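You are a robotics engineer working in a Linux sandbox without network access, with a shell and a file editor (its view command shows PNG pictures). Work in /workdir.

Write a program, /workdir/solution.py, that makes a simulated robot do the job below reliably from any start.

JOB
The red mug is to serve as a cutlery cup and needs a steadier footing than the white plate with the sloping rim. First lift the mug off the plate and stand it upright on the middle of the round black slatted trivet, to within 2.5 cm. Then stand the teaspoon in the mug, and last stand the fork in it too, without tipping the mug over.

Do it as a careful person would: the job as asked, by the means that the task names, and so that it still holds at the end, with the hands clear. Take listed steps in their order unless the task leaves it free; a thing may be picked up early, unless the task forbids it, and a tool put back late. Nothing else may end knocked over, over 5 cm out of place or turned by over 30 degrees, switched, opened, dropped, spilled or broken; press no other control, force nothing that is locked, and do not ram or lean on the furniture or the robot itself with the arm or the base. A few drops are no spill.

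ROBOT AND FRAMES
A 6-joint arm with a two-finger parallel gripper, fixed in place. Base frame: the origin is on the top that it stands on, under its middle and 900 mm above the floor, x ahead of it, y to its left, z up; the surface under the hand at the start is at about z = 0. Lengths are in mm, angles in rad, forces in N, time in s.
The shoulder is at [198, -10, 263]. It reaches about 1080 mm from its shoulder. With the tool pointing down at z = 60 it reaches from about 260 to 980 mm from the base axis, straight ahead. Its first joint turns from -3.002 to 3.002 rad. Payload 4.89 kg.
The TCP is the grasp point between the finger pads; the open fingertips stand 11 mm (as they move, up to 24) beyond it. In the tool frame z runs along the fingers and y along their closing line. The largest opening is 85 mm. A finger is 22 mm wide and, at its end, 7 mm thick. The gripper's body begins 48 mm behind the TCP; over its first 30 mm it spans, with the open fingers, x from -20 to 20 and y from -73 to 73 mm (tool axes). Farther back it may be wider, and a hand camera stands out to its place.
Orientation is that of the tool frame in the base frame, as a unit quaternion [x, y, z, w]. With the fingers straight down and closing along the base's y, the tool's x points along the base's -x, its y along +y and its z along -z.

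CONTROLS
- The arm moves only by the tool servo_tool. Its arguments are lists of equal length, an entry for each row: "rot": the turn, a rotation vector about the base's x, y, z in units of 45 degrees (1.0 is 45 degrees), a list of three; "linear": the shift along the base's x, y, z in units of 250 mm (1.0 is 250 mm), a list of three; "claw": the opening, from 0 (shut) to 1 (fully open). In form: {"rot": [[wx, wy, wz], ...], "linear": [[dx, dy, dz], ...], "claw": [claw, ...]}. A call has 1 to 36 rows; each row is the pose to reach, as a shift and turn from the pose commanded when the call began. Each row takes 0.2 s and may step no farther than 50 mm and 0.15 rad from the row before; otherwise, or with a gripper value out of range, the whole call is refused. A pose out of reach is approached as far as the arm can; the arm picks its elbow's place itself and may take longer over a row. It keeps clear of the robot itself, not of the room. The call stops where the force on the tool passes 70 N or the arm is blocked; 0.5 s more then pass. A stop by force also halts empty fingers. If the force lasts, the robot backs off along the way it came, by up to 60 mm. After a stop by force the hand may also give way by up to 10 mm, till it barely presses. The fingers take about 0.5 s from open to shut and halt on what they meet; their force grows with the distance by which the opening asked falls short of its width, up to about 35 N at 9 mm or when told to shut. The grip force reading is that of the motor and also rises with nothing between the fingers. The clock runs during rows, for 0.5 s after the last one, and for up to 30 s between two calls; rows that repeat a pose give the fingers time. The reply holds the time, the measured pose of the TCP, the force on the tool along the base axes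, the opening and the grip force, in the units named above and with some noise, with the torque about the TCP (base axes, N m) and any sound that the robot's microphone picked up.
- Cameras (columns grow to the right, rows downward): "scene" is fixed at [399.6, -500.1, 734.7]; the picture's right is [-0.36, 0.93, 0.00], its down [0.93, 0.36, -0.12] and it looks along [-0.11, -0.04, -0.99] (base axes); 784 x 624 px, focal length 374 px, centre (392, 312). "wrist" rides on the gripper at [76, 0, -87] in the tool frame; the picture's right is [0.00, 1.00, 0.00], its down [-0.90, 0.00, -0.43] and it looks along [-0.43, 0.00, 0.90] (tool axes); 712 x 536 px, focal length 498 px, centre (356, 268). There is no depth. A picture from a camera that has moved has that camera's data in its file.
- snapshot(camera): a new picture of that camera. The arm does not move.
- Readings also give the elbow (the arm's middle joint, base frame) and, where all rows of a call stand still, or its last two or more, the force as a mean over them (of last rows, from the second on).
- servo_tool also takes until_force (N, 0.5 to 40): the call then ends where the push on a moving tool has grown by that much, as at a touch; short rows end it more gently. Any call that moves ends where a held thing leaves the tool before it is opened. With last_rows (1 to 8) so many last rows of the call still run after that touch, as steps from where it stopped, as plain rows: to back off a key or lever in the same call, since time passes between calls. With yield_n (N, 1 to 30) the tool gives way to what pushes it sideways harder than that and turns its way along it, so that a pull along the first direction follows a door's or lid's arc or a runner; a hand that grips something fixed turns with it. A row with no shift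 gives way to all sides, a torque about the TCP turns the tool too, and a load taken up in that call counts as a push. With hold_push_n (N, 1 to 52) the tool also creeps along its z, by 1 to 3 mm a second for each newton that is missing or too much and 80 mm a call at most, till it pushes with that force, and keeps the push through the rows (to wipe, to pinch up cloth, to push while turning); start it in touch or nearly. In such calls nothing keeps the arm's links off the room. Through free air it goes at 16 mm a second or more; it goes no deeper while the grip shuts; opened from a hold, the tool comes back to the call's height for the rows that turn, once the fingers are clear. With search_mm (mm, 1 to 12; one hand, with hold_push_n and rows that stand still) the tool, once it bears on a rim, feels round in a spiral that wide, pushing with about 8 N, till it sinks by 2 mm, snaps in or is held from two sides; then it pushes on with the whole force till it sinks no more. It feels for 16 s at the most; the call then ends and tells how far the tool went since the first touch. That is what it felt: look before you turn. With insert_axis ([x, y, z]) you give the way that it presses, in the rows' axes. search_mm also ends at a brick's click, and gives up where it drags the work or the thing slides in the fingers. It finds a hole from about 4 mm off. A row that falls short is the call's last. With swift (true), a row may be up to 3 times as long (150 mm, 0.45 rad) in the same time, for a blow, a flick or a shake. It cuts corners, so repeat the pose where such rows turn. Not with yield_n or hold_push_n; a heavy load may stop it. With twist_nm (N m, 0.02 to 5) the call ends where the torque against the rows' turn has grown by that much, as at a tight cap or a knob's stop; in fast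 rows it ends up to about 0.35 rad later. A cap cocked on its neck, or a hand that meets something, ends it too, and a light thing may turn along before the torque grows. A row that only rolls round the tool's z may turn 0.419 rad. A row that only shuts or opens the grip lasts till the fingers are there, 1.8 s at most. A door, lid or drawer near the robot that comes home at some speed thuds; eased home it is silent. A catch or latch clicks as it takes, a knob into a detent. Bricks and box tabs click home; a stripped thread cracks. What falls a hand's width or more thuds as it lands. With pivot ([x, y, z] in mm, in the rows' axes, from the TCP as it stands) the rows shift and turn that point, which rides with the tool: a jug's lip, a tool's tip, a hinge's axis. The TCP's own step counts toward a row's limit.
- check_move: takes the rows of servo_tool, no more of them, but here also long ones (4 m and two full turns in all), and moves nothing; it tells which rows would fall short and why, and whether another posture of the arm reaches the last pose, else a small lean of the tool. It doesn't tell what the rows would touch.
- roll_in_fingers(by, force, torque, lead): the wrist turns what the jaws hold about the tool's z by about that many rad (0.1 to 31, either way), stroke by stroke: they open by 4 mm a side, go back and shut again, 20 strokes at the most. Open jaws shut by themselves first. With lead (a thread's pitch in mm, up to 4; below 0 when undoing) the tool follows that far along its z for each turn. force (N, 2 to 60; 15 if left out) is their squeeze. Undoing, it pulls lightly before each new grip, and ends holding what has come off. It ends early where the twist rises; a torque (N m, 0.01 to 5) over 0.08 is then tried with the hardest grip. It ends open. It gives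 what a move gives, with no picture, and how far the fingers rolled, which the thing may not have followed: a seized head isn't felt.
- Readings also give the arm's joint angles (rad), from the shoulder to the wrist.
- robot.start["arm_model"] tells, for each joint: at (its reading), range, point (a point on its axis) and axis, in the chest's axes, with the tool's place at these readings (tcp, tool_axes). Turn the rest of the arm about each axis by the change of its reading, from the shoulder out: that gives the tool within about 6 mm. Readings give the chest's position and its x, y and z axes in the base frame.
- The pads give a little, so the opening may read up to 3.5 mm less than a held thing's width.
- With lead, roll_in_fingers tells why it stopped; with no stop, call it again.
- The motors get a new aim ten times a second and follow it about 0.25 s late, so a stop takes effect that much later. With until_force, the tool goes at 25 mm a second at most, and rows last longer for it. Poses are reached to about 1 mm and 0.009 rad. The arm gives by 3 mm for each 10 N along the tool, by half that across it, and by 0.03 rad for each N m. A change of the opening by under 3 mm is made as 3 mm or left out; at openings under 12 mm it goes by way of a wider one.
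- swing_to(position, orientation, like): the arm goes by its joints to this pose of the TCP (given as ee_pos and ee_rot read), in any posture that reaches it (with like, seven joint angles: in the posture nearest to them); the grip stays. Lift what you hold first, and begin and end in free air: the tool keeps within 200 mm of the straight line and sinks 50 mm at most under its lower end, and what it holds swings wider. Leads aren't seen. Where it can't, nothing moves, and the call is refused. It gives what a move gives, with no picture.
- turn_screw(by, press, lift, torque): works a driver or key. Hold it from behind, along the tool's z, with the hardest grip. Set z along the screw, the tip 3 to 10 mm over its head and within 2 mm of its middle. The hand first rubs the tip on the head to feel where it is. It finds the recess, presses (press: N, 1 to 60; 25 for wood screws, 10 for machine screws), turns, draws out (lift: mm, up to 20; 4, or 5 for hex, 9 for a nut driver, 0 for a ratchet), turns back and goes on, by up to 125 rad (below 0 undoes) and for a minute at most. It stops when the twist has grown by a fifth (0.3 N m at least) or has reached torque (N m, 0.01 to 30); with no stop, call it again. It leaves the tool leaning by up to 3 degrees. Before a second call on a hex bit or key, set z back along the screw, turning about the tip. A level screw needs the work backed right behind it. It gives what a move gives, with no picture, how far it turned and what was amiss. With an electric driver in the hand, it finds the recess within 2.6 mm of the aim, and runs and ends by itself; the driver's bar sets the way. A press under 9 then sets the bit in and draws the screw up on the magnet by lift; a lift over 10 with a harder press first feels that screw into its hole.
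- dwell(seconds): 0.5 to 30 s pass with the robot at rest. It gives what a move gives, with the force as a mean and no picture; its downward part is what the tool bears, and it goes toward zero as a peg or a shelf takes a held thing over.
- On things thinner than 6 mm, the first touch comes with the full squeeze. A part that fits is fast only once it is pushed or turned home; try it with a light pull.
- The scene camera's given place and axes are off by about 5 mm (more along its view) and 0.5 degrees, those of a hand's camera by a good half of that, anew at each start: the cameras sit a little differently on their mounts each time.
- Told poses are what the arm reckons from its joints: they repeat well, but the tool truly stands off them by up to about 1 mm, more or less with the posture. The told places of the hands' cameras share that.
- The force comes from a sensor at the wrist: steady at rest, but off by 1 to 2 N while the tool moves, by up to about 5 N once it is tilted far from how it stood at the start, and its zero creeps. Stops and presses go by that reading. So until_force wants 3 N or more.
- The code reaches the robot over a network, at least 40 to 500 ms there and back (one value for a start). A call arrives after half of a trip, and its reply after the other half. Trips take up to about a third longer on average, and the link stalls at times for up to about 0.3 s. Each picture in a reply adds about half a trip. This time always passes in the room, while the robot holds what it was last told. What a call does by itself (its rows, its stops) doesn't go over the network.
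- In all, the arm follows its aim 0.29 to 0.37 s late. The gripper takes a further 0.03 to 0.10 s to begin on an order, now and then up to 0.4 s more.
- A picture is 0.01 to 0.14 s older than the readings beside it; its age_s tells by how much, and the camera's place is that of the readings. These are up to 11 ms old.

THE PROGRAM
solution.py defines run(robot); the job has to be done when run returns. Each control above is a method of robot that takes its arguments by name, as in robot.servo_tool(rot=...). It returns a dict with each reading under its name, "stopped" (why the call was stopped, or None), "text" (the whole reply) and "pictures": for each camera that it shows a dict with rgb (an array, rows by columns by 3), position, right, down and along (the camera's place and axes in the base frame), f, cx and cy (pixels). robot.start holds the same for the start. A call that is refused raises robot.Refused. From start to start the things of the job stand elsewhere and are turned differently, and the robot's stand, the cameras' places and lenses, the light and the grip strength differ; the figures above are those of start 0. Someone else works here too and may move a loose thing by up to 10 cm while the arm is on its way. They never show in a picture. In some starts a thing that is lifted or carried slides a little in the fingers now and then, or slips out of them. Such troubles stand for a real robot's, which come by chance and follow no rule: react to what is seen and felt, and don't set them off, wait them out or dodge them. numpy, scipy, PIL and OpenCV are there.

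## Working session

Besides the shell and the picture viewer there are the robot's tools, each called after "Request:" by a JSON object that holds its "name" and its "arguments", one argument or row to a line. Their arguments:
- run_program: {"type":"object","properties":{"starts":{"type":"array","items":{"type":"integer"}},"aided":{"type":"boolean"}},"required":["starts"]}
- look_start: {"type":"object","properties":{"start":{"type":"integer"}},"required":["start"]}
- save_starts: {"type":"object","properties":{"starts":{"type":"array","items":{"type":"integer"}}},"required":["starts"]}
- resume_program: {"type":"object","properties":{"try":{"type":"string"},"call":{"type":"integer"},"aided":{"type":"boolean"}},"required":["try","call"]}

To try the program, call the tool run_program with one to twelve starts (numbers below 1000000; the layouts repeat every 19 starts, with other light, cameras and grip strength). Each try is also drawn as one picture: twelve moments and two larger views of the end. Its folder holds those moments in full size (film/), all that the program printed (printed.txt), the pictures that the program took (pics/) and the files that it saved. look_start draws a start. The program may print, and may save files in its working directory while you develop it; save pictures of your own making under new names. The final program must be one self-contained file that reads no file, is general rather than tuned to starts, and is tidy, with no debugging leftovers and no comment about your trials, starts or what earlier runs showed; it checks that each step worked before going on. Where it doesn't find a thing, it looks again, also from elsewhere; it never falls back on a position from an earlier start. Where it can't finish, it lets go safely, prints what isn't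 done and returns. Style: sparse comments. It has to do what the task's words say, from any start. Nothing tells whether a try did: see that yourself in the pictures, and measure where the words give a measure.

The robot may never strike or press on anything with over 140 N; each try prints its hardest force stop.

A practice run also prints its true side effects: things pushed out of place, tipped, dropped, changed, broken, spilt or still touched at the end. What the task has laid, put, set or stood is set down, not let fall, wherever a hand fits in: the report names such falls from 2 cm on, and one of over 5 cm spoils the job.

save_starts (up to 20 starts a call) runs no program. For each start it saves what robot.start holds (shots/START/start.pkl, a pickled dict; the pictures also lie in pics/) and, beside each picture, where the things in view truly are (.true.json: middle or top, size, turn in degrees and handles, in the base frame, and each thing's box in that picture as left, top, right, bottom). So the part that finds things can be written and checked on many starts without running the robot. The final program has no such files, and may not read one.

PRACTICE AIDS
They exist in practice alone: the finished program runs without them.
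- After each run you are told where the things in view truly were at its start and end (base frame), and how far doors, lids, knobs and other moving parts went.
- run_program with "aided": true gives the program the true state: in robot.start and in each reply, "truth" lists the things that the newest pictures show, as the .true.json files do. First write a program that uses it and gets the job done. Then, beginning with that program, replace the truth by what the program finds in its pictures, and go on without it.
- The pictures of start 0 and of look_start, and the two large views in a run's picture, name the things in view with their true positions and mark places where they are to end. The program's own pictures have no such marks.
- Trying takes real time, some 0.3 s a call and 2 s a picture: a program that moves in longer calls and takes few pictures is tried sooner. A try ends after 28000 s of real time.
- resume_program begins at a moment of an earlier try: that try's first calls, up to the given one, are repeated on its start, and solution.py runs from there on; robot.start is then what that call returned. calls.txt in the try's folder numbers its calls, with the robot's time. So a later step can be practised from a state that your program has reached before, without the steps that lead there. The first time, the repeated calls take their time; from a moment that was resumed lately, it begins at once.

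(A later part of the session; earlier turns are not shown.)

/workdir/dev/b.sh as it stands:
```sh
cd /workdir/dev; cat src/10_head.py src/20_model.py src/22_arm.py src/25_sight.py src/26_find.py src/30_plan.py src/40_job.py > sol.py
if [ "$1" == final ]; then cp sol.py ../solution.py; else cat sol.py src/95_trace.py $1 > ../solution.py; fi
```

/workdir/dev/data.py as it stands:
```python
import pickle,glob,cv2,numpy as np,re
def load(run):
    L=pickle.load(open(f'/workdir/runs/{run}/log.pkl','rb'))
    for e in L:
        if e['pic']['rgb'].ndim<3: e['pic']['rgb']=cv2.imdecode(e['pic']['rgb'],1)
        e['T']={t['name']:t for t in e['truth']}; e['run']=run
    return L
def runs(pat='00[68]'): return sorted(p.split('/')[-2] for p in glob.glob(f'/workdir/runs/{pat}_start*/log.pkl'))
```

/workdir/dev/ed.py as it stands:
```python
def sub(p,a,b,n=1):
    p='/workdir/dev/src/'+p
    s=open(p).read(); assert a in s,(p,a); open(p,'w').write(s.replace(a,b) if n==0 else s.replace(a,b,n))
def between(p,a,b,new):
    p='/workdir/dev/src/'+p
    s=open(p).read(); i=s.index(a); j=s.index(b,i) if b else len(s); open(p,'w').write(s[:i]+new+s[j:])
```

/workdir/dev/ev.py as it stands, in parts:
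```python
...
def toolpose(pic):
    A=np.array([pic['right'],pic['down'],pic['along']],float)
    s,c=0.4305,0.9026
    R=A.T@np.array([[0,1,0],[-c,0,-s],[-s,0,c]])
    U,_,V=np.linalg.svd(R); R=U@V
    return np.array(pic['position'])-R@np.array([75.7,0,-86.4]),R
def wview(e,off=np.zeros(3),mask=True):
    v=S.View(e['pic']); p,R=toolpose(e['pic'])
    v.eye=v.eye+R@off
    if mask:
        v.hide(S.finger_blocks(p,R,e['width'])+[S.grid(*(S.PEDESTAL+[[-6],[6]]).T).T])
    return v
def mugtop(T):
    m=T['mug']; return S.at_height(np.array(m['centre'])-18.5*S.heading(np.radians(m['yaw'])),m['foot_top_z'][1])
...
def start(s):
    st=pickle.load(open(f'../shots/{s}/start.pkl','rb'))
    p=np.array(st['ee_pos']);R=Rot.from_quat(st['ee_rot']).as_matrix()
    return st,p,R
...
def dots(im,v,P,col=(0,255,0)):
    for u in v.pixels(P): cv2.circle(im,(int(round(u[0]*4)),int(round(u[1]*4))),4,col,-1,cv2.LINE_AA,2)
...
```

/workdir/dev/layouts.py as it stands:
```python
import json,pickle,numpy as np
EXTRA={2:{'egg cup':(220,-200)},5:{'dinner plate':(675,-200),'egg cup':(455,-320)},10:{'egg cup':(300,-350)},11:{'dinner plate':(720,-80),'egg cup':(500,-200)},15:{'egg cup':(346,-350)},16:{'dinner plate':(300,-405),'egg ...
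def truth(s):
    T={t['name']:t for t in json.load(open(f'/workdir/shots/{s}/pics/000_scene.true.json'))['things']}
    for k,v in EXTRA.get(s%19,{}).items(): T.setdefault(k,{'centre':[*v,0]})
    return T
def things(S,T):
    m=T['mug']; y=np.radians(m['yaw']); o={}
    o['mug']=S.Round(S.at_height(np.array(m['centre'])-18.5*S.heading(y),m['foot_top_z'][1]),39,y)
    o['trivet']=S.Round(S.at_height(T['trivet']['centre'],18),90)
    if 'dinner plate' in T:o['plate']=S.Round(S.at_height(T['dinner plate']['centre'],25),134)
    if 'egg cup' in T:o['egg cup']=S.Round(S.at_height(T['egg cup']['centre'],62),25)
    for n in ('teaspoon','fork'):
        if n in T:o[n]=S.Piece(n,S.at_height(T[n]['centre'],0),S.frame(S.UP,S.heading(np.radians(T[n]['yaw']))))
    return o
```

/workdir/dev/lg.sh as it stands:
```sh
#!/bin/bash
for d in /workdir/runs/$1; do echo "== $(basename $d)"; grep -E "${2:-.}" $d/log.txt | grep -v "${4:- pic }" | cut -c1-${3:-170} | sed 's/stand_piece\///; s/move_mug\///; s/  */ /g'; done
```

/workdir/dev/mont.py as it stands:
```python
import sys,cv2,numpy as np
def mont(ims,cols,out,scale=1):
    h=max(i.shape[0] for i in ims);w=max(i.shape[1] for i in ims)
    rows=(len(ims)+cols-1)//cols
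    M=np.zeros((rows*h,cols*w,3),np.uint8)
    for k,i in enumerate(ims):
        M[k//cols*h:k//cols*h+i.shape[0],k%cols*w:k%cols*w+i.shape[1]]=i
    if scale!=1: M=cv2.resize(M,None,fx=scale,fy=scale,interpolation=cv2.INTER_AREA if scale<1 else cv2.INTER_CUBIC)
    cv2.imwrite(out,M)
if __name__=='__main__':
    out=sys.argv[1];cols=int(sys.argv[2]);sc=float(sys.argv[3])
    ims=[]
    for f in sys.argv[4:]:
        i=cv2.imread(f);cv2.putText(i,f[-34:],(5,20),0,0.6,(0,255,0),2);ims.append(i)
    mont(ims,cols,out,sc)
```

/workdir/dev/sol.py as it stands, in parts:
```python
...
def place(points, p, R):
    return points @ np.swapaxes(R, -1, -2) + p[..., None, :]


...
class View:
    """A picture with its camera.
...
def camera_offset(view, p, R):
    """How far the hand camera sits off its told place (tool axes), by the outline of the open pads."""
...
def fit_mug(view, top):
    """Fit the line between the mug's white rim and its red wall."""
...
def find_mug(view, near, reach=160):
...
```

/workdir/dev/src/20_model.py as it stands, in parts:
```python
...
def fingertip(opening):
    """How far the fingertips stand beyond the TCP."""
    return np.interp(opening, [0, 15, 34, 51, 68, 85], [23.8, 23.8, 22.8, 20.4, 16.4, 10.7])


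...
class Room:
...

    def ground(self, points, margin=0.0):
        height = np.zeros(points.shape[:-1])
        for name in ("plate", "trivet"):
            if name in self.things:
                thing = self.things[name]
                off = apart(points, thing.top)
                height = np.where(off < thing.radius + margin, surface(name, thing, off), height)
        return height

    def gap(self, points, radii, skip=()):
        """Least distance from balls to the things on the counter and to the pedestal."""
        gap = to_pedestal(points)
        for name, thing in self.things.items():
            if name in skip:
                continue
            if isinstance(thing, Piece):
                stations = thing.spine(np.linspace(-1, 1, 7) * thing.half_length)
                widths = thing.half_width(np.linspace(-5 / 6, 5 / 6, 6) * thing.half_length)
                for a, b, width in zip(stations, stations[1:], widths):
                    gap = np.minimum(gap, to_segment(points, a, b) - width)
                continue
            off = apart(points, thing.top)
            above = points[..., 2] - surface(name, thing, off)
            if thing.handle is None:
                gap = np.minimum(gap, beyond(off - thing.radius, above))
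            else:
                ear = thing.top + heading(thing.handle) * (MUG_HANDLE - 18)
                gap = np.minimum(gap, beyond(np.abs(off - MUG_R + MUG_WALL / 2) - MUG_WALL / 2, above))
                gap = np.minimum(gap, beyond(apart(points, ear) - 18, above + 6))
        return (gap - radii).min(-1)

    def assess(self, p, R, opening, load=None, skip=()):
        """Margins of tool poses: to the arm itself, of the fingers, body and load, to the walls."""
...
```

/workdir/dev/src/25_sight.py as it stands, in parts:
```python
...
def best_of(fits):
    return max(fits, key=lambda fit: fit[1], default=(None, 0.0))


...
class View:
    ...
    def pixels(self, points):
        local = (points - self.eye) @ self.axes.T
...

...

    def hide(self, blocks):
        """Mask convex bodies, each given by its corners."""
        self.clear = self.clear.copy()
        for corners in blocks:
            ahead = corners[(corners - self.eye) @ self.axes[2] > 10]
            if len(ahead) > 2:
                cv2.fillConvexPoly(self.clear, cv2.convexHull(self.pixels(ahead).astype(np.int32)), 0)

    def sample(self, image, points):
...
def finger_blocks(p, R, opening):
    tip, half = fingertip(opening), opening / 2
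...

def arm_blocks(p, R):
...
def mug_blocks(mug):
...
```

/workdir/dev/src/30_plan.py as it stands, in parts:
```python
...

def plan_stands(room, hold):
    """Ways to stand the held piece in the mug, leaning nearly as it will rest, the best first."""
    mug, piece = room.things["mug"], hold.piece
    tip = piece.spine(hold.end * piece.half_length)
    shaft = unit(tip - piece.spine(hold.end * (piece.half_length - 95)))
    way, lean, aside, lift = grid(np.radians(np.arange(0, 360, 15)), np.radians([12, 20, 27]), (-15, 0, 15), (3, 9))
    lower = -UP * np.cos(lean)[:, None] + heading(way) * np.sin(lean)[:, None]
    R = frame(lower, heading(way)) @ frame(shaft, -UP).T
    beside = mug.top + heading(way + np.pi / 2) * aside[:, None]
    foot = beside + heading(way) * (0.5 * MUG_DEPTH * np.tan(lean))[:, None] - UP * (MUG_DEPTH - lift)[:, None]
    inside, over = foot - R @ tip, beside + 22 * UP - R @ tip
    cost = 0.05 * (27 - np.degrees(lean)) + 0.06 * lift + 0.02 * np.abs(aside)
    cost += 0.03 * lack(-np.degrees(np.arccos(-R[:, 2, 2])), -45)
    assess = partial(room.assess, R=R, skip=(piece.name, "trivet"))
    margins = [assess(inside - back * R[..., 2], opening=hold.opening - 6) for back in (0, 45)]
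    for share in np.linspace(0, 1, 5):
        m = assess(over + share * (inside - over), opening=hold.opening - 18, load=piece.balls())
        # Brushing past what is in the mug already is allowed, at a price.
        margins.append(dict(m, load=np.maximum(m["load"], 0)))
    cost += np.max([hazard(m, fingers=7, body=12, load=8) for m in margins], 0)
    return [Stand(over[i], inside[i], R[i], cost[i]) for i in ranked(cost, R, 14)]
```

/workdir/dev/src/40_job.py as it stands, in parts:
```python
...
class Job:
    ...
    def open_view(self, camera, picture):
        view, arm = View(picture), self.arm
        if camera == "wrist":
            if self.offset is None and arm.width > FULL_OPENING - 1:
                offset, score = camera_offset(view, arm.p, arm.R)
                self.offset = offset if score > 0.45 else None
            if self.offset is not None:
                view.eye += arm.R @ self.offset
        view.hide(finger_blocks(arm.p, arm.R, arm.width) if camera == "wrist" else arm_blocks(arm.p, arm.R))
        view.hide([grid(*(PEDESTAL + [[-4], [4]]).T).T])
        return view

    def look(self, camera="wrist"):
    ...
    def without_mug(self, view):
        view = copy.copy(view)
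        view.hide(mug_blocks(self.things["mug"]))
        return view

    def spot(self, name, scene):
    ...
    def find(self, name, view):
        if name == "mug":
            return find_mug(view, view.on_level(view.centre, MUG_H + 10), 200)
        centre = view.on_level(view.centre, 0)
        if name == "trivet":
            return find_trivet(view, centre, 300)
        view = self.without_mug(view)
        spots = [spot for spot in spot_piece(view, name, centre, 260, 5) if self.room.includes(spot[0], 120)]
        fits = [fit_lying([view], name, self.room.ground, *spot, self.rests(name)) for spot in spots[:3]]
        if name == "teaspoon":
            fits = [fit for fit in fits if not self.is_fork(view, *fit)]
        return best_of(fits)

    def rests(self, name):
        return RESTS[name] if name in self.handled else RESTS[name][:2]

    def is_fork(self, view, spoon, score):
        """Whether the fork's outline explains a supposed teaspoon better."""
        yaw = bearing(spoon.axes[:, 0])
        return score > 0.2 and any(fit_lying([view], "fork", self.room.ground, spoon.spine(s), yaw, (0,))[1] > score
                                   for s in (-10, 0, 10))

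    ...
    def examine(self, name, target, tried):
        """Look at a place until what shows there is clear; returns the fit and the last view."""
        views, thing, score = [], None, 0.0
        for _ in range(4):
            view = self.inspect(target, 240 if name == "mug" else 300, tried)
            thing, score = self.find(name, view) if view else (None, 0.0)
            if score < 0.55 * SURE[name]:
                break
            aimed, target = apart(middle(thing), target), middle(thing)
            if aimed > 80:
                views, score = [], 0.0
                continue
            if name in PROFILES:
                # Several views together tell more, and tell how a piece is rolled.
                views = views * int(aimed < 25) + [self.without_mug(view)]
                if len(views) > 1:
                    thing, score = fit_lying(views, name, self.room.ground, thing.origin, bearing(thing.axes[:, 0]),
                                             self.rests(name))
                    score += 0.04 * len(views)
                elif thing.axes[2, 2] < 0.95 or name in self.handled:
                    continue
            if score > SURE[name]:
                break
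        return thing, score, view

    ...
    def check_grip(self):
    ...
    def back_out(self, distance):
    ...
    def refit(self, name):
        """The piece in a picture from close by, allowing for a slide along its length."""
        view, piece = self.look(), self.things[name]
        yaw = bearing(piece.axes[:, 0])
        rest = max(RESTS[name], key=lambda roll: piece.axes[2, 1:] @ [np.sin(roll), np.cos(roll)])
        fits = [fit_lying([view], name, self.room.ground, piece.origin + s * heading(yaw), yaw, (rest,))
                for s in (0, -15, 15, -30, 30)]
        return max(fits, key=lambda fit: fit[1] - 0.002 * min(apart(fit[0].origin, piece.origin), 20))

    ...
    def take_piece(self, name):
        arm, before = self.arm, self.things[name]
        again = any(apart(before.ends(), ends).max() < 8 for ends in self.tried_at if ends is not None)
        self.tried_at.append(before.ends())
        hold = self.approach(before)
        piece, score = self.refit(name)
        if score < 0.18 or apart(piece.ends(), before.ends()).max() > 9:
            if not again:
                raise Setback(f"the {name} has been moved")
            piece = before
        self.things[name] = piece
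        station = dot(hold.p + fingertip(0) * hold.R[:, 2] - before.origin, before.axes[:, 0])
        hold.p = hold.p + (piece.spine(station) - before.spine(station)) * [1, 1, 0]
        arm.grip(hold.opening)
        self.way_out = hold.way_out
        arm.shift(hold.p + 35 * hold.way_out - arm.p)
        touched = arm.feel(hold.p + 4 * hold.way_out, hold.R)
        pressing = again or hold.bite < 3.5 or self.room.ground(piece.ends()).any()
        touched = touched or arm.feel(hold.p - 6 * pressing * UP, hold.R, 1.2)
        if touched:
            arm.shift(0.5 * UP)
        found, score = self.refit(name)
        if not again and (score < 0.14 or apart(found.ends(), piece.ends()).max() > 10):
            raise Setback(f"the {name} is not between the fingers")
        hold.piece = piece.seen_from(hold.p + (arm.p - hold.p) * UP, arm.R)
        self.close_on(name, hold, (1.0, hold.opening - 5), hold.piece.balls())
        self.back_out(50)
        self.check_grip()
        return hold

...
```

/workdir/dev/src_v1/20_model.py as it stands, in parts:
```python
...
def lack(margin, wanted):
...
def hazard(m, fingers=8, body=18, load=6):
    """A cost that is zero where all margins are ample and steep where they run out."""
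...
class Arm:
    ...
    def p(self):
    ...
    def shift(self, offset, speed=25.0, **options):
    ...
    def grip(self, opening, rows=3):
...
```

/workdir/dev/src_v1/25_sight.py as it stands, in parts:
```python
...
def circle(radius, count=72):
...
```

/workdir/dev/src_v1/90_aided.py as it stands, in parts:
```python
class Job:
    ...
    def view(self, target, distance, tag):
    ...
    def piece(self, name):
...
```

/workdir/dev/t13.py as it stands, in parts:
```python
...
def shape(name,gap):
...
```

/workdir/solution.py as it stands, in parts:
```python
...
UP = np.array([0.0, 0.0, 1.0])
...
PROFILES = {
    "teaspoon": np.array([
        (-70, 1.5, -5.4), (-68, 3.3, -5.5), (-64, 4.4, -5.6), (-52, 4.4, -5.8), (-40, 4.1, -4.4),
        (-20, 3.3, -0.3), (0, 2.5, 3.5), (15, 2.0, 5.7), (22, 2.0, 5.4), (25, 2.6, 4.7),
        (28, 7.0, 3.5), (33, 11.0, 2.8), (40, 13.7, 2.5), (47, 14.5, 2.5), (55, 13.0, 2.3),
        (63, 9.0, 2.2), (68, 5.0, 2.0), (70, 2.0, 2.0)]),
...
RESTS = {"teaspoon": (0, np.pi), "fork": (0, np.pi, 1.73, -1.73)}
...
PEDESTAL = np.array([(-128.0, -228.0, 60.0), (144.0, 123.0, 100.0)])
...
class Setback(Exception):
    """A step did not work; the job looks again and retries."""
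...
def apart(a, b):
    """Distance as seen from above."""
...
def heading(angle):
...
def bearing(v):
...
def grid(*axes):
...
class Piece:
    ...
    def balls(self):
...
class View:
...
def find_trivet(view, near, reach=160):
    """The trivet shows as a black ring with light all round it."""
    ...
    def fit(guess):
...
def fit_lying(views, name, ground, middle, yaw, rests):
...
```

View /workdir/dev/a.png

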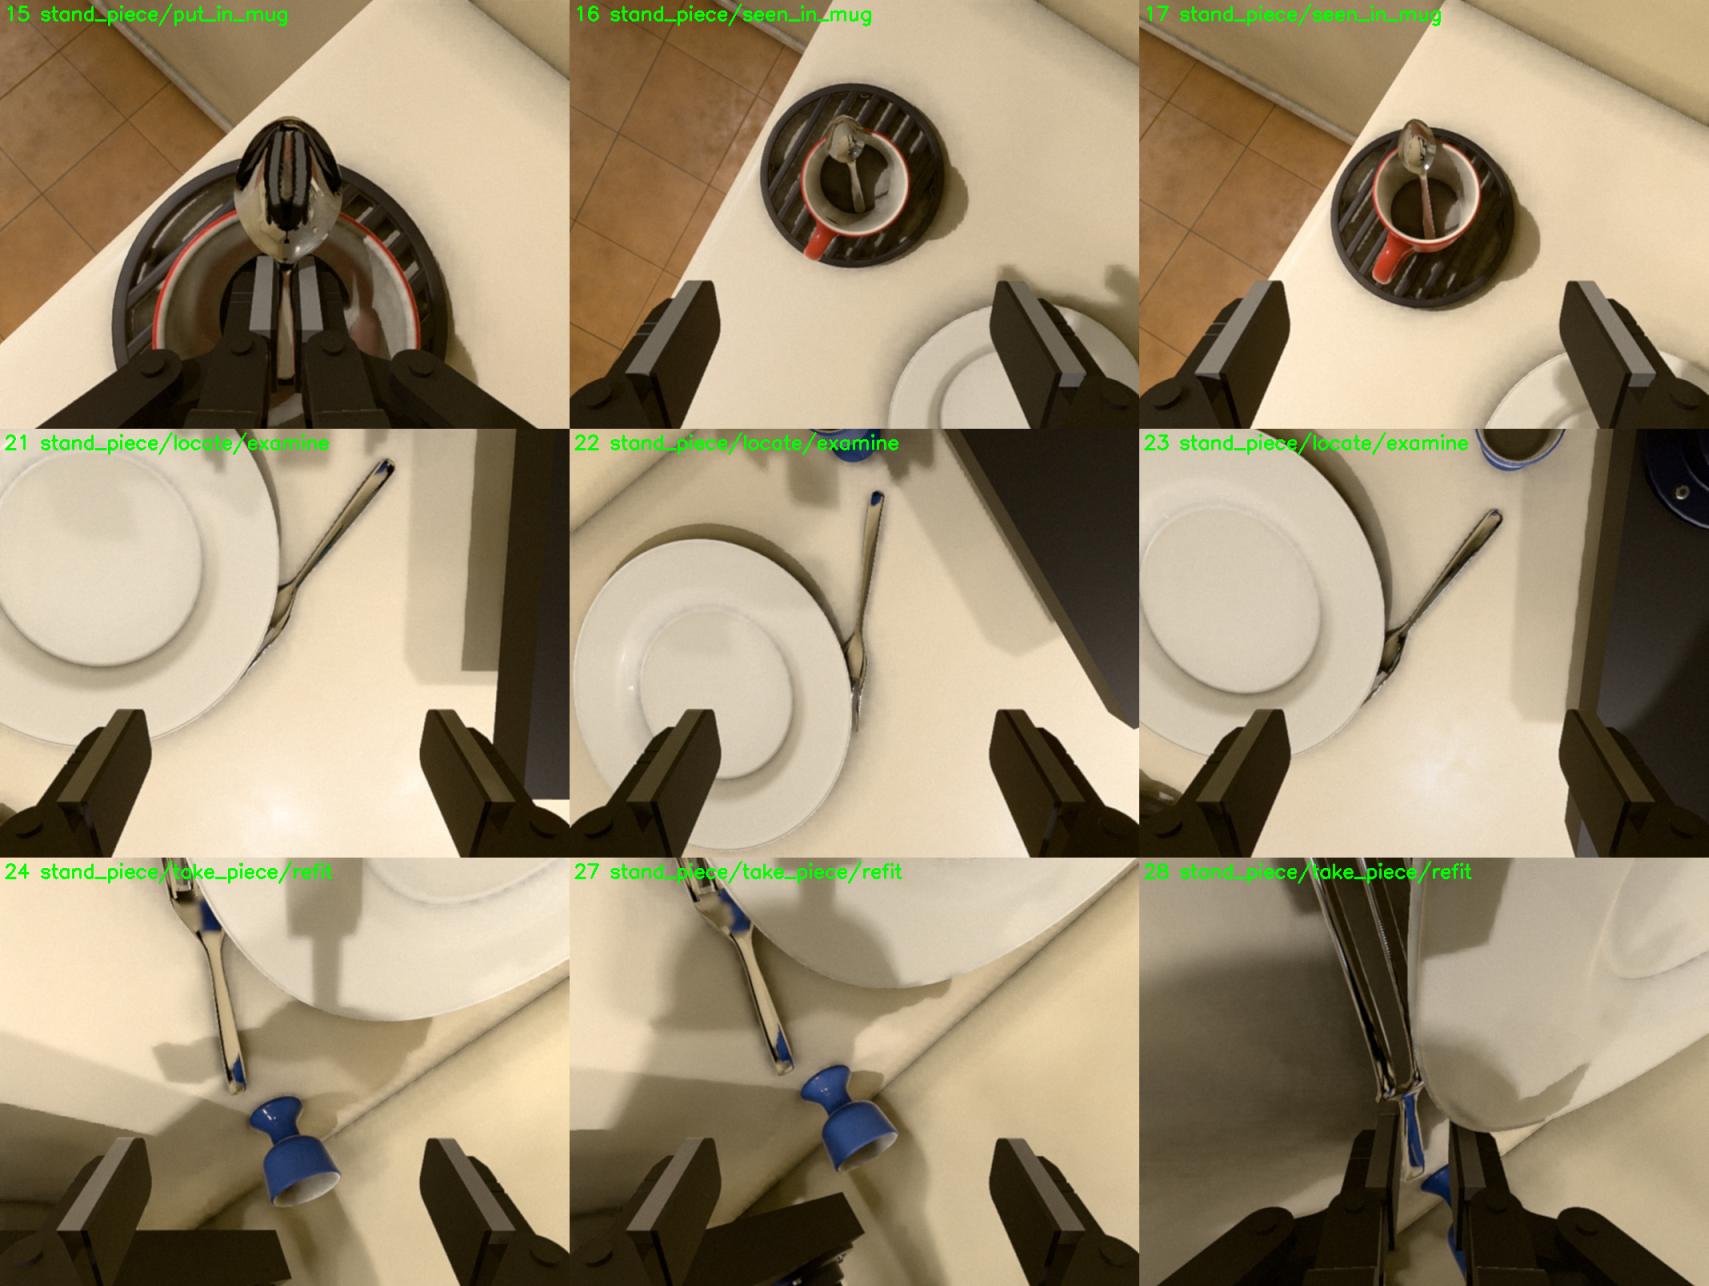

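```bash
cd /workdir/dev; cat > e1.py <<'E'
from ed import *
sub('20_model.py','''    def ground(self, points, margin=0.0):
        height = np.zeros(points.shape[:-1])
        for name in ("plate", "trivet"):
''','''    def ground(self, points, margin=0.0, on=("plate", "trivet")):
        height = np.zeros(points.shape[:-1])
        for name in on:
''')
sub('20_model.py','''    def gap(self, points''','''    def is_under_plate(self, piece):
        points = piece.balls()[:, :3]
        return bool((self.ground(points, 3, ("plate",)) - points[:, 2]).max() > 8)

    def gap(self, points''')
sub('25_sight.py','''        self.clear = self.clear.copy()
        for corners in blocks:
            ahead = corners[(corners - self.eye) @ self.axes[2] > 10]
            if len(ahead) > 2:
                cv2.fillConvexPoly(self.clear, cv2.convexHull(self.pixels(ahead).astype(np.int32)), 0)
''','''        view = copy.copy(self)
        view.clear = self.clear.copy()
        for corners in blocks:
            ahead = corners[(corners - self.eye) @ self.axes[2] > 10]
            if len(ahead) > 2:
                cv2.fillConvexPoly(view.clear, cv2.convexHull(self.pixels(ahead).astype(np.int32)), 0)
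        return view
''')
sub('25_sight.py','''    def hide(self, blocks):
        """Mask convex bodies, each given by its corners."""''','''    def without(self, blocks):
        """The view with convex bodies masked, each given by its corners."""''')
sub('40_job.py','''        view.hide(finger_blocks(arm.p, arm.R, arm.width) if camera == "wrist" else arm_blocks(arm.p, arm.R))
        view.hide([grid(*(PEDESTAL + [[-4], [4]]).T).T])
        return view
''','''        blocks = finger_blocks(arm.p, arm.R, arm.width) if camera == "wrist" else arm_blocks(arm.p, arm.R)
        return view.without(blocks + [grid(*(PEDESTAL + [[-4], [4]]).T).T])
''')
sub('40_job.py','''        view = copy.copy(view)
        view.hide(mug_blocks(self.things["mug"]))
        return view
''','''        return view.without(mug_blocks(self.things["mug"]))
''')
sub('40_job.py','''        view = copy.copy(view)
        view.hide(mug_blocks(mug))
        trivet, score = find_trivet(view, self''','''        trivet, score = find_trivet(view.without(mug_blocks(mug)), self''')
sub('40_job.py','''fit_lying([view], name, self.room.ground, *spot, self.rests(name))''','''self.fit([view], name, *spot)''')
between('40_job.py','    def rests(self','    def is_fork','''    def fit(self, views, name, near, yaw, like=None):
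        """A lying piece, in any way that it may lie near that place, or lying like a given one."""
        plate, ground = self.things["plate"], self.room.ground
        rests = RESTS[name] if name in self.handled else RESTS[name][:2]
        line = near + np.linspace(-1, 1, 15)[:, None] * PROFILES[name][-1, 0] * heading(yaw)
        under = [False, True][:1 + int(70 < apart(line, plate.top).min() < plate.radius + 12)]
        if like is not None:
            rests = [max(RESTS[name], key=lambda roll: like.axes[2, 1:] @ [np.sin(roll), np.cos(roll)])]
            under = [self.room.is_under_plate(like)]
        fits = [fit_lying(views, name, ground, near, yaw, rests)] if False in under else []
        if True in under:
            views = [view.without([plate.top + circle(plate.radius + 1)]) for view in views]
            fits.append(fit_lying(views, name, partial(ground, on=("trivet",)), near, yaw, rests))
        return best_of(fits)

''')
sub('40_job.py','''fit_lying(views, name, self.room.ground, thing.origin, bearing(thing.axes[:, 0]),
                                             self.rests(name))''','''self.fit(views, name, thing.origin, bearing(thing.axes[:, 0]))''')
between('40_job.py','        rest = max(RESTS','        return max(fits, key=lambda fit: fit[1] - 0.002','''        fits = [self.fit([view], name, piece.origin + s * heading(yaw), yaw, piece) for s in (0, -15, 15, -30, 30)]
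''')
sub('40_job.py','''        self.back_out(50)
        self.check_grip()
        return hold''','''        if self.room.is_under_plate(piece):
            arm.shift(plan_withdrawal(arm), 8)
        self.back_out(50)
        self.check_grip()
        return hold''')
sub('30_plan.py','''def plan_stands''','''def plan_withdrawal(arm):
    """The level shift that draws a held piece out from under the plate's rim."""
    way, distance = grid(np.radians(np.arange(0, 360, 10)), np.arange(8, 90, 4))
    shifts = heading(way) * distance[:, None] + UP
    margins = arm.room.assess(arm.p + shifts, np.tile(arm.R, (len(shifts), 1, 1)), arm.width, arm.load)
    return shifts[np.argmin(hazard(margins) + 0.1 * distance + lack(margins["load"], 0))]


def plan_stands''')
E
python e1.py; sed -i 's/        v.hide(\(.*\))$/        v=v.without(\1)/; s/^    v.hide(\(.*\))$/    v=v.without(\1)/' ev.py; grep -n without ev.py; cat > drop.py <<'E'


_follow = Arm.follow
DROPS = {"teaspoon": 1, "fork": 1, "mug": 0}
def _dropping(self, path, speed, **options):
    import sys
    if not hasattr(self, "rng"):
        self.rng = np.random.default_rng(int(self.robot.start["pictures"]["scene"]["rgb"].sum()) % 99991)
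    f = sys._getframe(1)
    if f.f_code.co_name == "travel" and self.load is not None:
        while f and not isinstance(f.f_locals.get("self"), Job): f = f.f_back
        name = f.f_locals["self"].held
        if DROPS.get(name):
            DROPS[name] -= 1
            k = max(2, int(len(path[0]) * self.rng.uniform(0.05, 0.8)))
            _follow(self, (path[0][:k], path[1][:k]), speed)
            self.grip(min(self.width + 10, 85)); self.shift(30 * UP * (name == "mug")); self.grip(0)
            raise Setback("DROP %s at %s" % (name, self.p.round()))
    return _follow(self, path, speed, **options)
Arm.follow = _dropping
E
./b.sh; cd ..; cp solution.py /tmp/plain.py
```

```text
16:        v=v.without(S.finger_blocks(p,R,e['width'])+[S.grid(*(S.PEDESTAL+[[-6],[6]]).T).T])
31:    v=v.without(S.arm_blocks(p,R)+[S.grid(*(S.PEDESTAL+[[-6],[6]]).T).T])
```

Request:
{"name": "run_program", "arguments": {
  "starts": [18,6,8,9,10,11,12],
  "aided": true
}}

```text
start 18: the program ran to its end; ended at 344 s after 146 calls; force stops 0; side effects: none; picture: runs/014_start18/film.png
truly, at the start (base frame, mm): mug middle [42.0, -484.0, 54.0], turned 90.0 degrees; trivet middle [298.0, -616.0, 9.0], turned 89.0 degrees; teaspoon middle [265.0, -291.0, 7.0], turned -125.0 degrees; fork middle [50.0, -269.0, 11.0], turned -15.0 degrees; dinner plate middle [20.0, -482.0, 13.0], turned 90.0 degrees; egg cup middle [-100.0, -262.0, 31.0], turned 90.0 degrees
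truly, at the end (base frame, mm): mug middle [296.0, -597.0, 66.0], turned 90.0 degrees; trivet middle [298.0, -616.0, 9.0], turned 89.0 degrees; teaspoon middle [294.0, -623.0, 84.0], turned -49.0 degrees; clean mug top [296.0, -614.0, 25.0], turned 90.0 degrees; fork middle [321.0, -612.0, 105.0], turned -5.0 degrees; dinner plate middle [20.0, -482.0, 13.0], turned 90.0 degrees
Setback: stopped in row 6: the held thing left the tool; the commanded pose is now the measured one.
Setback: stopped in row 7: the held thing left the tool; the commanded pose is now the measured one.
Setback: the fork is out of reach.
Done. The mug stands 3 mm from the trivet's middle, with the teaspoon and the fork in it.

start 6: the program ran to its end; ended at 187 s after 90 calls; force stops 0; side effects: none; picture: runs/014_start6/film.png
truly, at the start (base frame, mm): mug middle [538.0, -201.0, 54.0], turned -180.0 degrees; trivet middle [639.0, 53.0, 9.0], turned -10.0 degrees; teaspoon middle [397.0, -12.0, 7.0], turned -164.0 degrees; clean mug top [556.0, -201.0, 13.0], turned -180.0 degrees; fork middle [245.0, -187.0, 11.0], turned -53.0 degrees; egg cup middle [350.0, -344.0, 31.0], turned 180.0 degrees; dinner plate middle [570.0, -224.0, 13.0], turned 180.0 degrees
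truly, at the end (base frame, mm): mug middle [620.0, 52.0, 66.0], turned -180.0 degrees; trivet middle [639.0, 53.0, 9.0], turned -10.0 degrees; teaspoon middle [655.0, 39.0, 89.0], turned 123.0 degrees; clean mug top [638.0, 52.0, 25.0], turned -180.0 degrees; fork middle [663.0, 47.0, 104.0], turned -16.0 degrees; dinner plate middle [570.0, -224.0, 13.0], turned -180.0 degrees
Done. The mug stands 0 mm from the trivet's middle, with the teaspoon and the fork in it.

start 8: the program ran to its end; ended at 141 s after 76 calls; force stops 0; side effects: none; picture: runs/014_start8/film.png
truly, at the start (base frame, mm): mug middle [664.0, -161.0, 54.0], turned -180.0 degrees; trivet middle [747.0, 91.0, 9.0], turned -155.0 degrees; teaspoon middle [423.0, 59.0, 7.0], turned 163.0 degrees; clean mug top [682.0, -161.0, 13.0], turned -180.0 degrees; fork middle [388.0, -103.0, 11.0], turned 115.0 degrees; egg cup middle [476.0, -300.0, 31.0], turned 180.0 degrees; dinner plate middle [696.0, -180.0, 13.0], turned 180.0 degrees
truly, at the end (base frame, mm): mug middle [726.0, 88.0, 66.0], turned 180.0 degrees; trivet middle [747.0, 91.0, 9.0], turned -154.0 degrees; teaspoon middle [761.0, 88.0, 85.0], turned 131.0 degrees; clean mug top [744.0, 88.0, 25.0], turned 180.0 degrees; fork middle [765.0, 102.0, 104.0], turned 24.0 degrees; dinner plate middle [696.0, -180.0, 13.0], turned 180.0 degrees
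Done. The mug stands 4 mm from the trivet's middle, with the teaspoon and the fork in it.

start 9: the program ran to its end; ended at 277 s after 133 calls; force stops 0; side effects: none; picture: runs/014_start9/film.png
truly, at the start (base frame, mm): mug middle [530.0, -144.0, 54.0], turned -180.0 degrees; trivet middle [661.0, 160.0, 9.0], turned 116.0 degrees; teaspoon middle [412.0, 168.0, 7.0], turned -162.0 degrees; clean mug top [548.0, -144.0, 13.0], turned -180.0 degrees; fork middle [317.0, 26.0, 11.0], turned -12.0 degrees; dinner plate middle [565.0, -130.0, 13.0], turned 180.0 degrees; egg cup middle [345.0, -250.0, 31.0], turned 180.0 degrees
truly, at the end (base frame, mm): mug middle [639.0, 156.0, 66.0], turned 175.0 degrees; trivet middle [661.0, 160.0, 9.0], turned 116.0 degrees; teaspoon middle [666.0, 163.0, 84.0], turned -175.0 degrees; clean mug top [657.0, 154.0, 25.0], turned 175.0 degrees; fork middle [683.0, 149.0, 105.0], turned 8.0 degrees; dinner plate middle [565.0, -130.0, 13.0], turned -180.0 degrees
Setback: the mug has slid in the fingers.
Setback: stopped in row 6: the held thing left the tool; the commanded pose is now the measured one.
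Setback: stopped in row 7: the held thing left the tool; the commanded pose is now the measured one.
Done. The mug stands 6 mm from the trivet's middle, with the teaspoon and the fork in it.

start 10: the program ran to its end; ended at 153 s after 79 calls; force stops 0; side effects: none; picture: runs/014_start10/film.png
truly, at the start (base frame, mm): mug middle [498.0, -255.0, 54.0], turned -180.0 degrees; trivet middle [514.0, 54.0, 9.0], turned -77.0 degrees; teaspoon middle [350.0, 50.0, 7.0], turned -90.0 degrees; clean mug top [516.0, -255.0, 13.0], turned -180.0 degrees; fork middle [267.0, -34.0, 11.0], turned -69.0 degrees; dinner plate middle [520.0, -230.0, 13.0], turned 180.0 degrees
truly, at the end (base frame, mm): mug middle [495.0, 50.0, 66.0], turned -180.0 degrees; trivet middle [514.0, 54.0, 9.0], turned -77.0 degrees; teaspoon middle [528.0, 37.0, 88.0], turned 130.0 degrees; clean mug top [512.0, 50.0, 25.0], turned -180.0 degrees; fork middle [538.0, 54.0, 104.0], turned 2.0 degrees; dinner plate middle [520.0, -230.0, 13.0], turned 180.0 degrees
Done. The mug stands 2 mm from the trivet's middle, with the teaspoon and the fork in it.

start 11: the program ran to its end; ended at 191 s after 100 calls; force stops 0; side effects: none; picture: runs/014_start11/film.png
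truly, at the start (base frame, mm): mug middle [668.0, -55.0, 54.0], turned 180.0 degrees; trivet middle [738.0, 211.0, 9.0], turned -55.0 degrees; teaspoon middle [377.0, 245.0, 7.0], turned 123.0 degrees; clean mug top [686.0, -55.0, 13.0], turned 180.0 degrees; fork middle [407.0, 30.0, 11.0], turned -137.0 degrees
truly, at the end (base frame, mm): mug middle [717.0, 210.0, 66.0], turned 180.0 degrees; trivet middle [738.0, 211.0, 9.0], turned -55.0 degrees; teaspoon middle [754.0, 208.0, 87.0], turned 139.0 degrees; clean mug top [735.0, 210.0, 25.0], turned 180.0 degrees; fork middle [756.0, 222.0, 104.0], turned 26.0 degrees; dinner plate middle [715.0, -80.0, 13.0], turned 180.0 degrees
Setback: the teaspoon has been moved.
Done. The mug stands 4 mm from the trivet's middle, with the teaspoon and the fork in it.

start 12: the program ran to its end; ended at 196 s after 167 calls; force stops 0; side effects: none; picture: runs/014_start12/film.png
truly, at the start (base frame, mm): mug middle [532.0, -231.0, 54.0], turned -180.0 degrees; trivet middle [752.0, 87.0, 9.0], turned 91.0 degrees; teaspoon middle [365.0, 41.0, 7.0], turned -129.0 degrees; clean mug top [550.0, -231.0, 13.0], turned -180.0 degrees; fork middle [305.0, -106.0, 11.0], turned -24.0 degrees; dinner plate middle [589.0, -230.0, 13.0], turned -180.0 degrees; egg cup middle [369.0, -350.0, 31.0], turned 180.0 degrees
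truly, at the end (base frame, mm): mug middle [738.0, 87.0, 66.0], turned -179.0 degrees; trivet middle [752.0, 87.0, 9.0], turned 91.0 degrees; teaspoon middle [365.0, 41.0, 7.0], turned -129.0 degrees; clean mug top [756.0, 87.0, 25.0], turned -179.0 degrees; fork middle [305.0, -106.0, 11.0], turned -24.0 degrees; dinner plate middle [589.0, -230.0, 13.0], turned -180.0 degrees
Setback: the mug does not stand on the middle of the trivet.
Setback: the mug does not stand on the middle of the trivet.
Setback: the mug does not stand on the middle of the trivet.
Setback: the mug does not stand on the middle of the trivet.
Setback: the mug does not stand on the middle of the trivet.
Setback: a finger met the mug's rim.
Setback: the mug does not stand on the middle of the trivet.
Not done: stand the mug on the trivet; stand the teaspoon in the mug; stand the fork in the mug.
```

```bash
cd /workdir/dev; ./lg.sh 014_start12 . 150 | head -48; ./lg.sh '014_start18' 'approach|refit|close_on|##|STOP|examine|IN HAND|standing|WAY' | tail -32;  ./lg.sh '014_start9' 'mug|approach|refit|close_on|##|STOP|examine|IN HAND|standing|WAY' | head -22
```

```text
== 014_start12
 0 camera_offset [ 3.4 -1.8 -3.5] 0.58
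 0 find_trivet 0.74 at [759. 79. 18.]
 4 find_trivet 0.79 err [-3.3 0.4]
 7 find_mug 0.94 err [-6.4 2.2 6.9] tilt 0
 7 find_plate 0.20
 12 find_mug 0.90 err [-4.8 3.1 7.1] tilt 0
 16 fit_mug 0.97 err [-5.1 2.3 8.2] tilt 0
 18 close_on mug w 77.1 off [-0.7 0.1 0.7] tau 0
 20 fit_mug 0.98 err [-4. 1.7 6.2] tilt 0
 25 find_trivet 0.84 err [-4.1 1.6]
 28 STOP stopped in row 9: the force on the tool changed by as much a [] at [747.1 84.7 100.9] w 77.1 F [0.0, 0.1, -2.4]
 28 find_trivet 0.82 err [-4.1 2.4]
 30 let_go at [747.1 84.7 100.9] tau 0
 32 find_mug 0.92 err [-5.2 4.3 7.5] tilt 0
 32 find_trivet 0.85 err [-3.7 1.6]
 32 ## Setback: the mug does not stand on the middle of the trivet.
 37 find_trivet 0.71 err [-1.1 2.8]
 41 find_mug 0.07 err [-359.2 -441.8 -24.8] tilt 0
 46 find_mug 0.98 err [-4.5 4.3 8.1] tilt 0
 48 find_mug 0.92 err [-5.2 4.2 7.4] tilt 0
 53 fit_mug 0.97 err [-5.1 2.3 8.1] tilt 0
 55 close_on mug w 77.4 off [0.5 0.3 0.7] tau 0
 57 fit_mug 0.97 err [-4.2 2.7 5.4] tilt 1
 59 find_trivet 0.84 err [-2.5 2.6]
 63 STOP stopped in row 12: the force on the tool changed by as much [] at [750.3 88.5 101.4] w 77.4 F [-0.3, 0.2, -2.1]
 63 find_trivet 0.82 err [-4.5 1.4]
 64 let_go at [750.3 88.5 101.3] tau 0
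 67 find_mug 0.93 err [-5.3 3.6 7.6] tilt 0
 67 find_trivet 0.85 err [-4.5 2.2]
 67 ## Setback: the mug does not stand on the middle of the trivet.
 72 find_trivet 0.68 err [-0.9 3. ]
 74 find_mug 0.98 err [-4.3 3.8 8.5] tilt 0
 76 find_mug 0.92 err [-5.2 3.6 7.6] tilt 0
 81 fit_mug 0.98 err [-4.7 3.2 7.4] tilt 0
 84 close_on mug w 77.4 off [0.5 0.1 0.2] tau 0
 86 fit_mug 0.97 err [-5.7 4.5 7.7] tilt 1
 88 find_trivet 0.84 err [-3.9 2. ]
 91 STOP stopped in row 11: the force on the tool changed by as much [] at [752.9 86.6 101.2] w 77.4 F [-0.8, 0.3, -1.8]
 91 find_trivet 0.81 err [-3.9 2. ]
 93 let_go at [752.9 86.6 101.2] tau 0
 95 find_mug 0.92 err [-5. 3.4 7.4] tilt 0
 95 find_trivet 0.84 err [-3.9 2. ]
 95 ## Setback: the mug does not stand on the middle of the trivet.
 100 find_trivet 0.68 err [-1.4 2.8]
 102 find_mug 0.98 err [-4.2 3.8 8.5] tilt 0
 105 find_mug 0.92 err [-5. 3.2 7.2] tilt 0
 110 fit_mug 0.97 err [-4.7 2.7 8. ] tilt 0
 139 refit fork 0.45 err [-2.1 1.1 -2.1] face 1.0 tilt 0 moved 2.5
 142 close_on fork w 6.8 off [-0. 0. -0.5] tau 28
 144 STOP stopped in row 6: the held thing left the tool; the commande [] at [ 58.2 -277.4 80.6] w 0.0 F [-0.2, -2.0, 0.4]
 144 ## Setback: stopped in row 6: the held thing left the tool; the commanded pose is now the measured one.
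 149 travel NO WAY to [ 63. -285. 196.]
 149 travel NO WAY to [ 66. -282. 196.]
 149 travel NO WAY to [ 58. -286. 196.]
 162 examine fork 0.65 err [-1. -0.2 -2.4] face 1.0 tilt 0
 175 approach end -1 s 0 tilt 44 roll 7 side 1 open 24 bite 4.8 cost 3.3
 175 refit fork 0.40 err [-0. 1.7 -2.4] face 1.0 tilt 0 moved 2.9
 184 refit fork 0.16 err [-1.8 1.2 -2.2] face 1.0 tilt 0 moved 1.9
 187 close_on fork w 7.3 off [-0.3 -0.4 0.5] tau 45
 192 STOP stopped in row 7: the held thing left the tool; the commande [] at [ 95. -361.1 180.2] w 0.0 F [-0.6, -3.6, -0.7]
 192 ## Setback: stopped in row 7: the held thing left the tool; the commanded pose is now the measured one.
 196 travel NO WAY to [ 83. -331. 193.]
 211 travel NO WAY to [ 19. -308. 203.]
 238 examine fork 0.35 err [ 0.7 -1.8 2.7] face -0.9 tilt 99
 258 travel NO WAY to [ 24. -310. 204.]
 258 travel NO WAY to [ 36. -306. 204.]
 258 travel NO WAY to [ 38. -283. 199.]
 269 examine fork 0.43 err [-4.2 0.6 0.1] face -0.5 tilt 99
 269 ## Setback: the fork is out of reach.
 278 travel NO WAY to [ 63. -313. 203.]
 292 examine fork 0.38 err [-0.8 0.4 -1. ] face -0.3 tilt 99
 310 approach end -1 s -1 tilt 47 roll -0 side 1 open 16 bite 7.4 cost 12.2
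 310 refit fork 0.27 err [-7.2 -1.3 -3.6] face -0.5 tilt 99 moved 8.2
 317 STOP stopped in row 7: the force on the tool changed by as much a [] at [ 59. -332. 31.1] w 16.9 F [-0.8, -2.7, -0.7]
 318 refit fork 0.10 err [-20.3 1.1 -7.2] face -0.2 tilt 99 moved 13.7
 321 close_on fork w 3.1 off [0.2 0.4 5.6] tau 44
 335 look IN HAND err [-7.2 -1. -2.3] face -0.0 tilt 81 tiltpred 92
 343 find_standing fork 0.36 err [ 1.7 3.7 -1.3] face 0.6 tilt 54
 343 ## Done. The mug stands 3 mm from the trivet's middle, with the teaspoon and the fork in it.
== 014_start9
 7 find_mug 0.98 err [-1.1 0.4 -1.1] tilt 0
 13 find_mug 0.92 err [ 1. -0.1 0.5] tilt 0
 18 fit_mug 0.92 err [ 1.7 -0.2 0.4] tilt 0
 21 close_on mug w 77.2 off [-0.2 -0.2 0.6] tau 0
 24 fit_mug 0.18 err [-4.5 -0.7 24. ] tilt 0
 24 ## Setback: the mug has slid in the fingers.
 28 STOP stopped in row 6: the force on the tool changed by as much a [] at [ 549.6 -144.2 105.3] w 77.5 F [0.2, 0.5, -2.1]
 42 find_mug 0.96 err [ 0.9 -0.1 -0.2] tilt 0
 44 find_mug 0.92 err [ 1.2 -0.1 0. ] tilt 0
 50 fit_mug 0.94 err [ 1.4 -0.3 0.2] tilt 0
 53 close_on mug w 77.2 off [0. 0. 0.4] tau 0
 55 fit_mug 0.92 err [ 1.6 -1.1 -0.2] tilt 0
 63 STOP stopped in row 9: the force on the tool changed by as much a [] at [662.3 157.7 93.3] w 77.2 F [-0.3, -0.1, -2.2]
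 68 find_mug 0.95 err [ 1.1 -0.6 0.2] tilt 0
 77 examine fork 0.62 err [ 0.6 -1.2 -2.1] face 1.0 tilt 0
 87 examine teaspoon 0.55 err [-1.4 0.6 2.1] face 1.0 tilt 0
 96 approach end 1 s -15 tilt 44 roll -0 side -1 open 26 bite 3.9 cost 1.8
 96 refit teaspoon 0.46 err [-1.7 0.7 2. ] face 1.0 tilt 0 moved 0.9
 106 refit teaspoon 0.40 err [-1.9 0.5 2.1] face 1.0 tilt 0 moved 0.9
 110 close_on teaspoon w 7.5 off [0.6 0.1 0.3] tau 44
 112 STOP stopped in row 6: the held thing left the tool; the commande [] at [441.7 176.8 75.8] w 0.0 F [0.7, 0.4, 0.9]
```

```bash
cd /workdir/dev; cat > t25.py <<'E'
from ev import *
ims=[]
for s in map(int,sys.argv[1].split(',')):
    st,p,R=start(s); v=S.View(st['pictures']['wrist']); off,q=S.camera_offset(v,p,R); print(s,off,q,st['gripper_width'],v.focal,R.T@(v.eye-p))
    v.eye=v.eye+R@off
    im=np.clip(255*(v.rgb/255)**0.6,0,255).astype(np.uint8)[:,:,::-1].copy()
    tip, half = S.fingertip(85) - 0.5, 42.5
    strokes = [((9.5, half + 1.5, tip), (9.5, half + 6.5, tip)),((7, half, tip), (-9, half, tip)),((-12, half, tip - 4), (-12, half, tip - 22))]
    edge=np.vstack([np.linspace(a,b,10) for a,b in strokes]); edge=np.vstack([edge,edge*[1,-1,1]])
    dots(im,v,S.place(edge,p,R)); ims.append(im[280:])
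mont(ims,1,'a.png',2)
E
python t25.py 12,5; python - <<'E'
from ev import *
L=load('014_start12')
for e in L[:8]:
    if e['cam']!='wrist' or 'mug' not in e['T']: continue
    v=wview(e); p,R=toolpose(e['pic']); m,q=S.fit_mug(v,S.find_mug(v,mugtop(e['T']))[0].top); print(e['tag'],q,-R.T@(m.top-mugtop(e['T'])))
E
```

```text
12 [ 3.4 -1.8 -3.5] 0.5788939595222473 85.1 497.5 [ 77.    0.1 -86.3]
5 [-1.   1.1  1.9] 0.7437602281570435 85.1 497.5 [ 76.6  -0.8 -86.4]Traceback (most recent call last):
  File "<stdin>", line 5, in <module>
AttributeError: 'NoneType' object has no attribute 'top'
```

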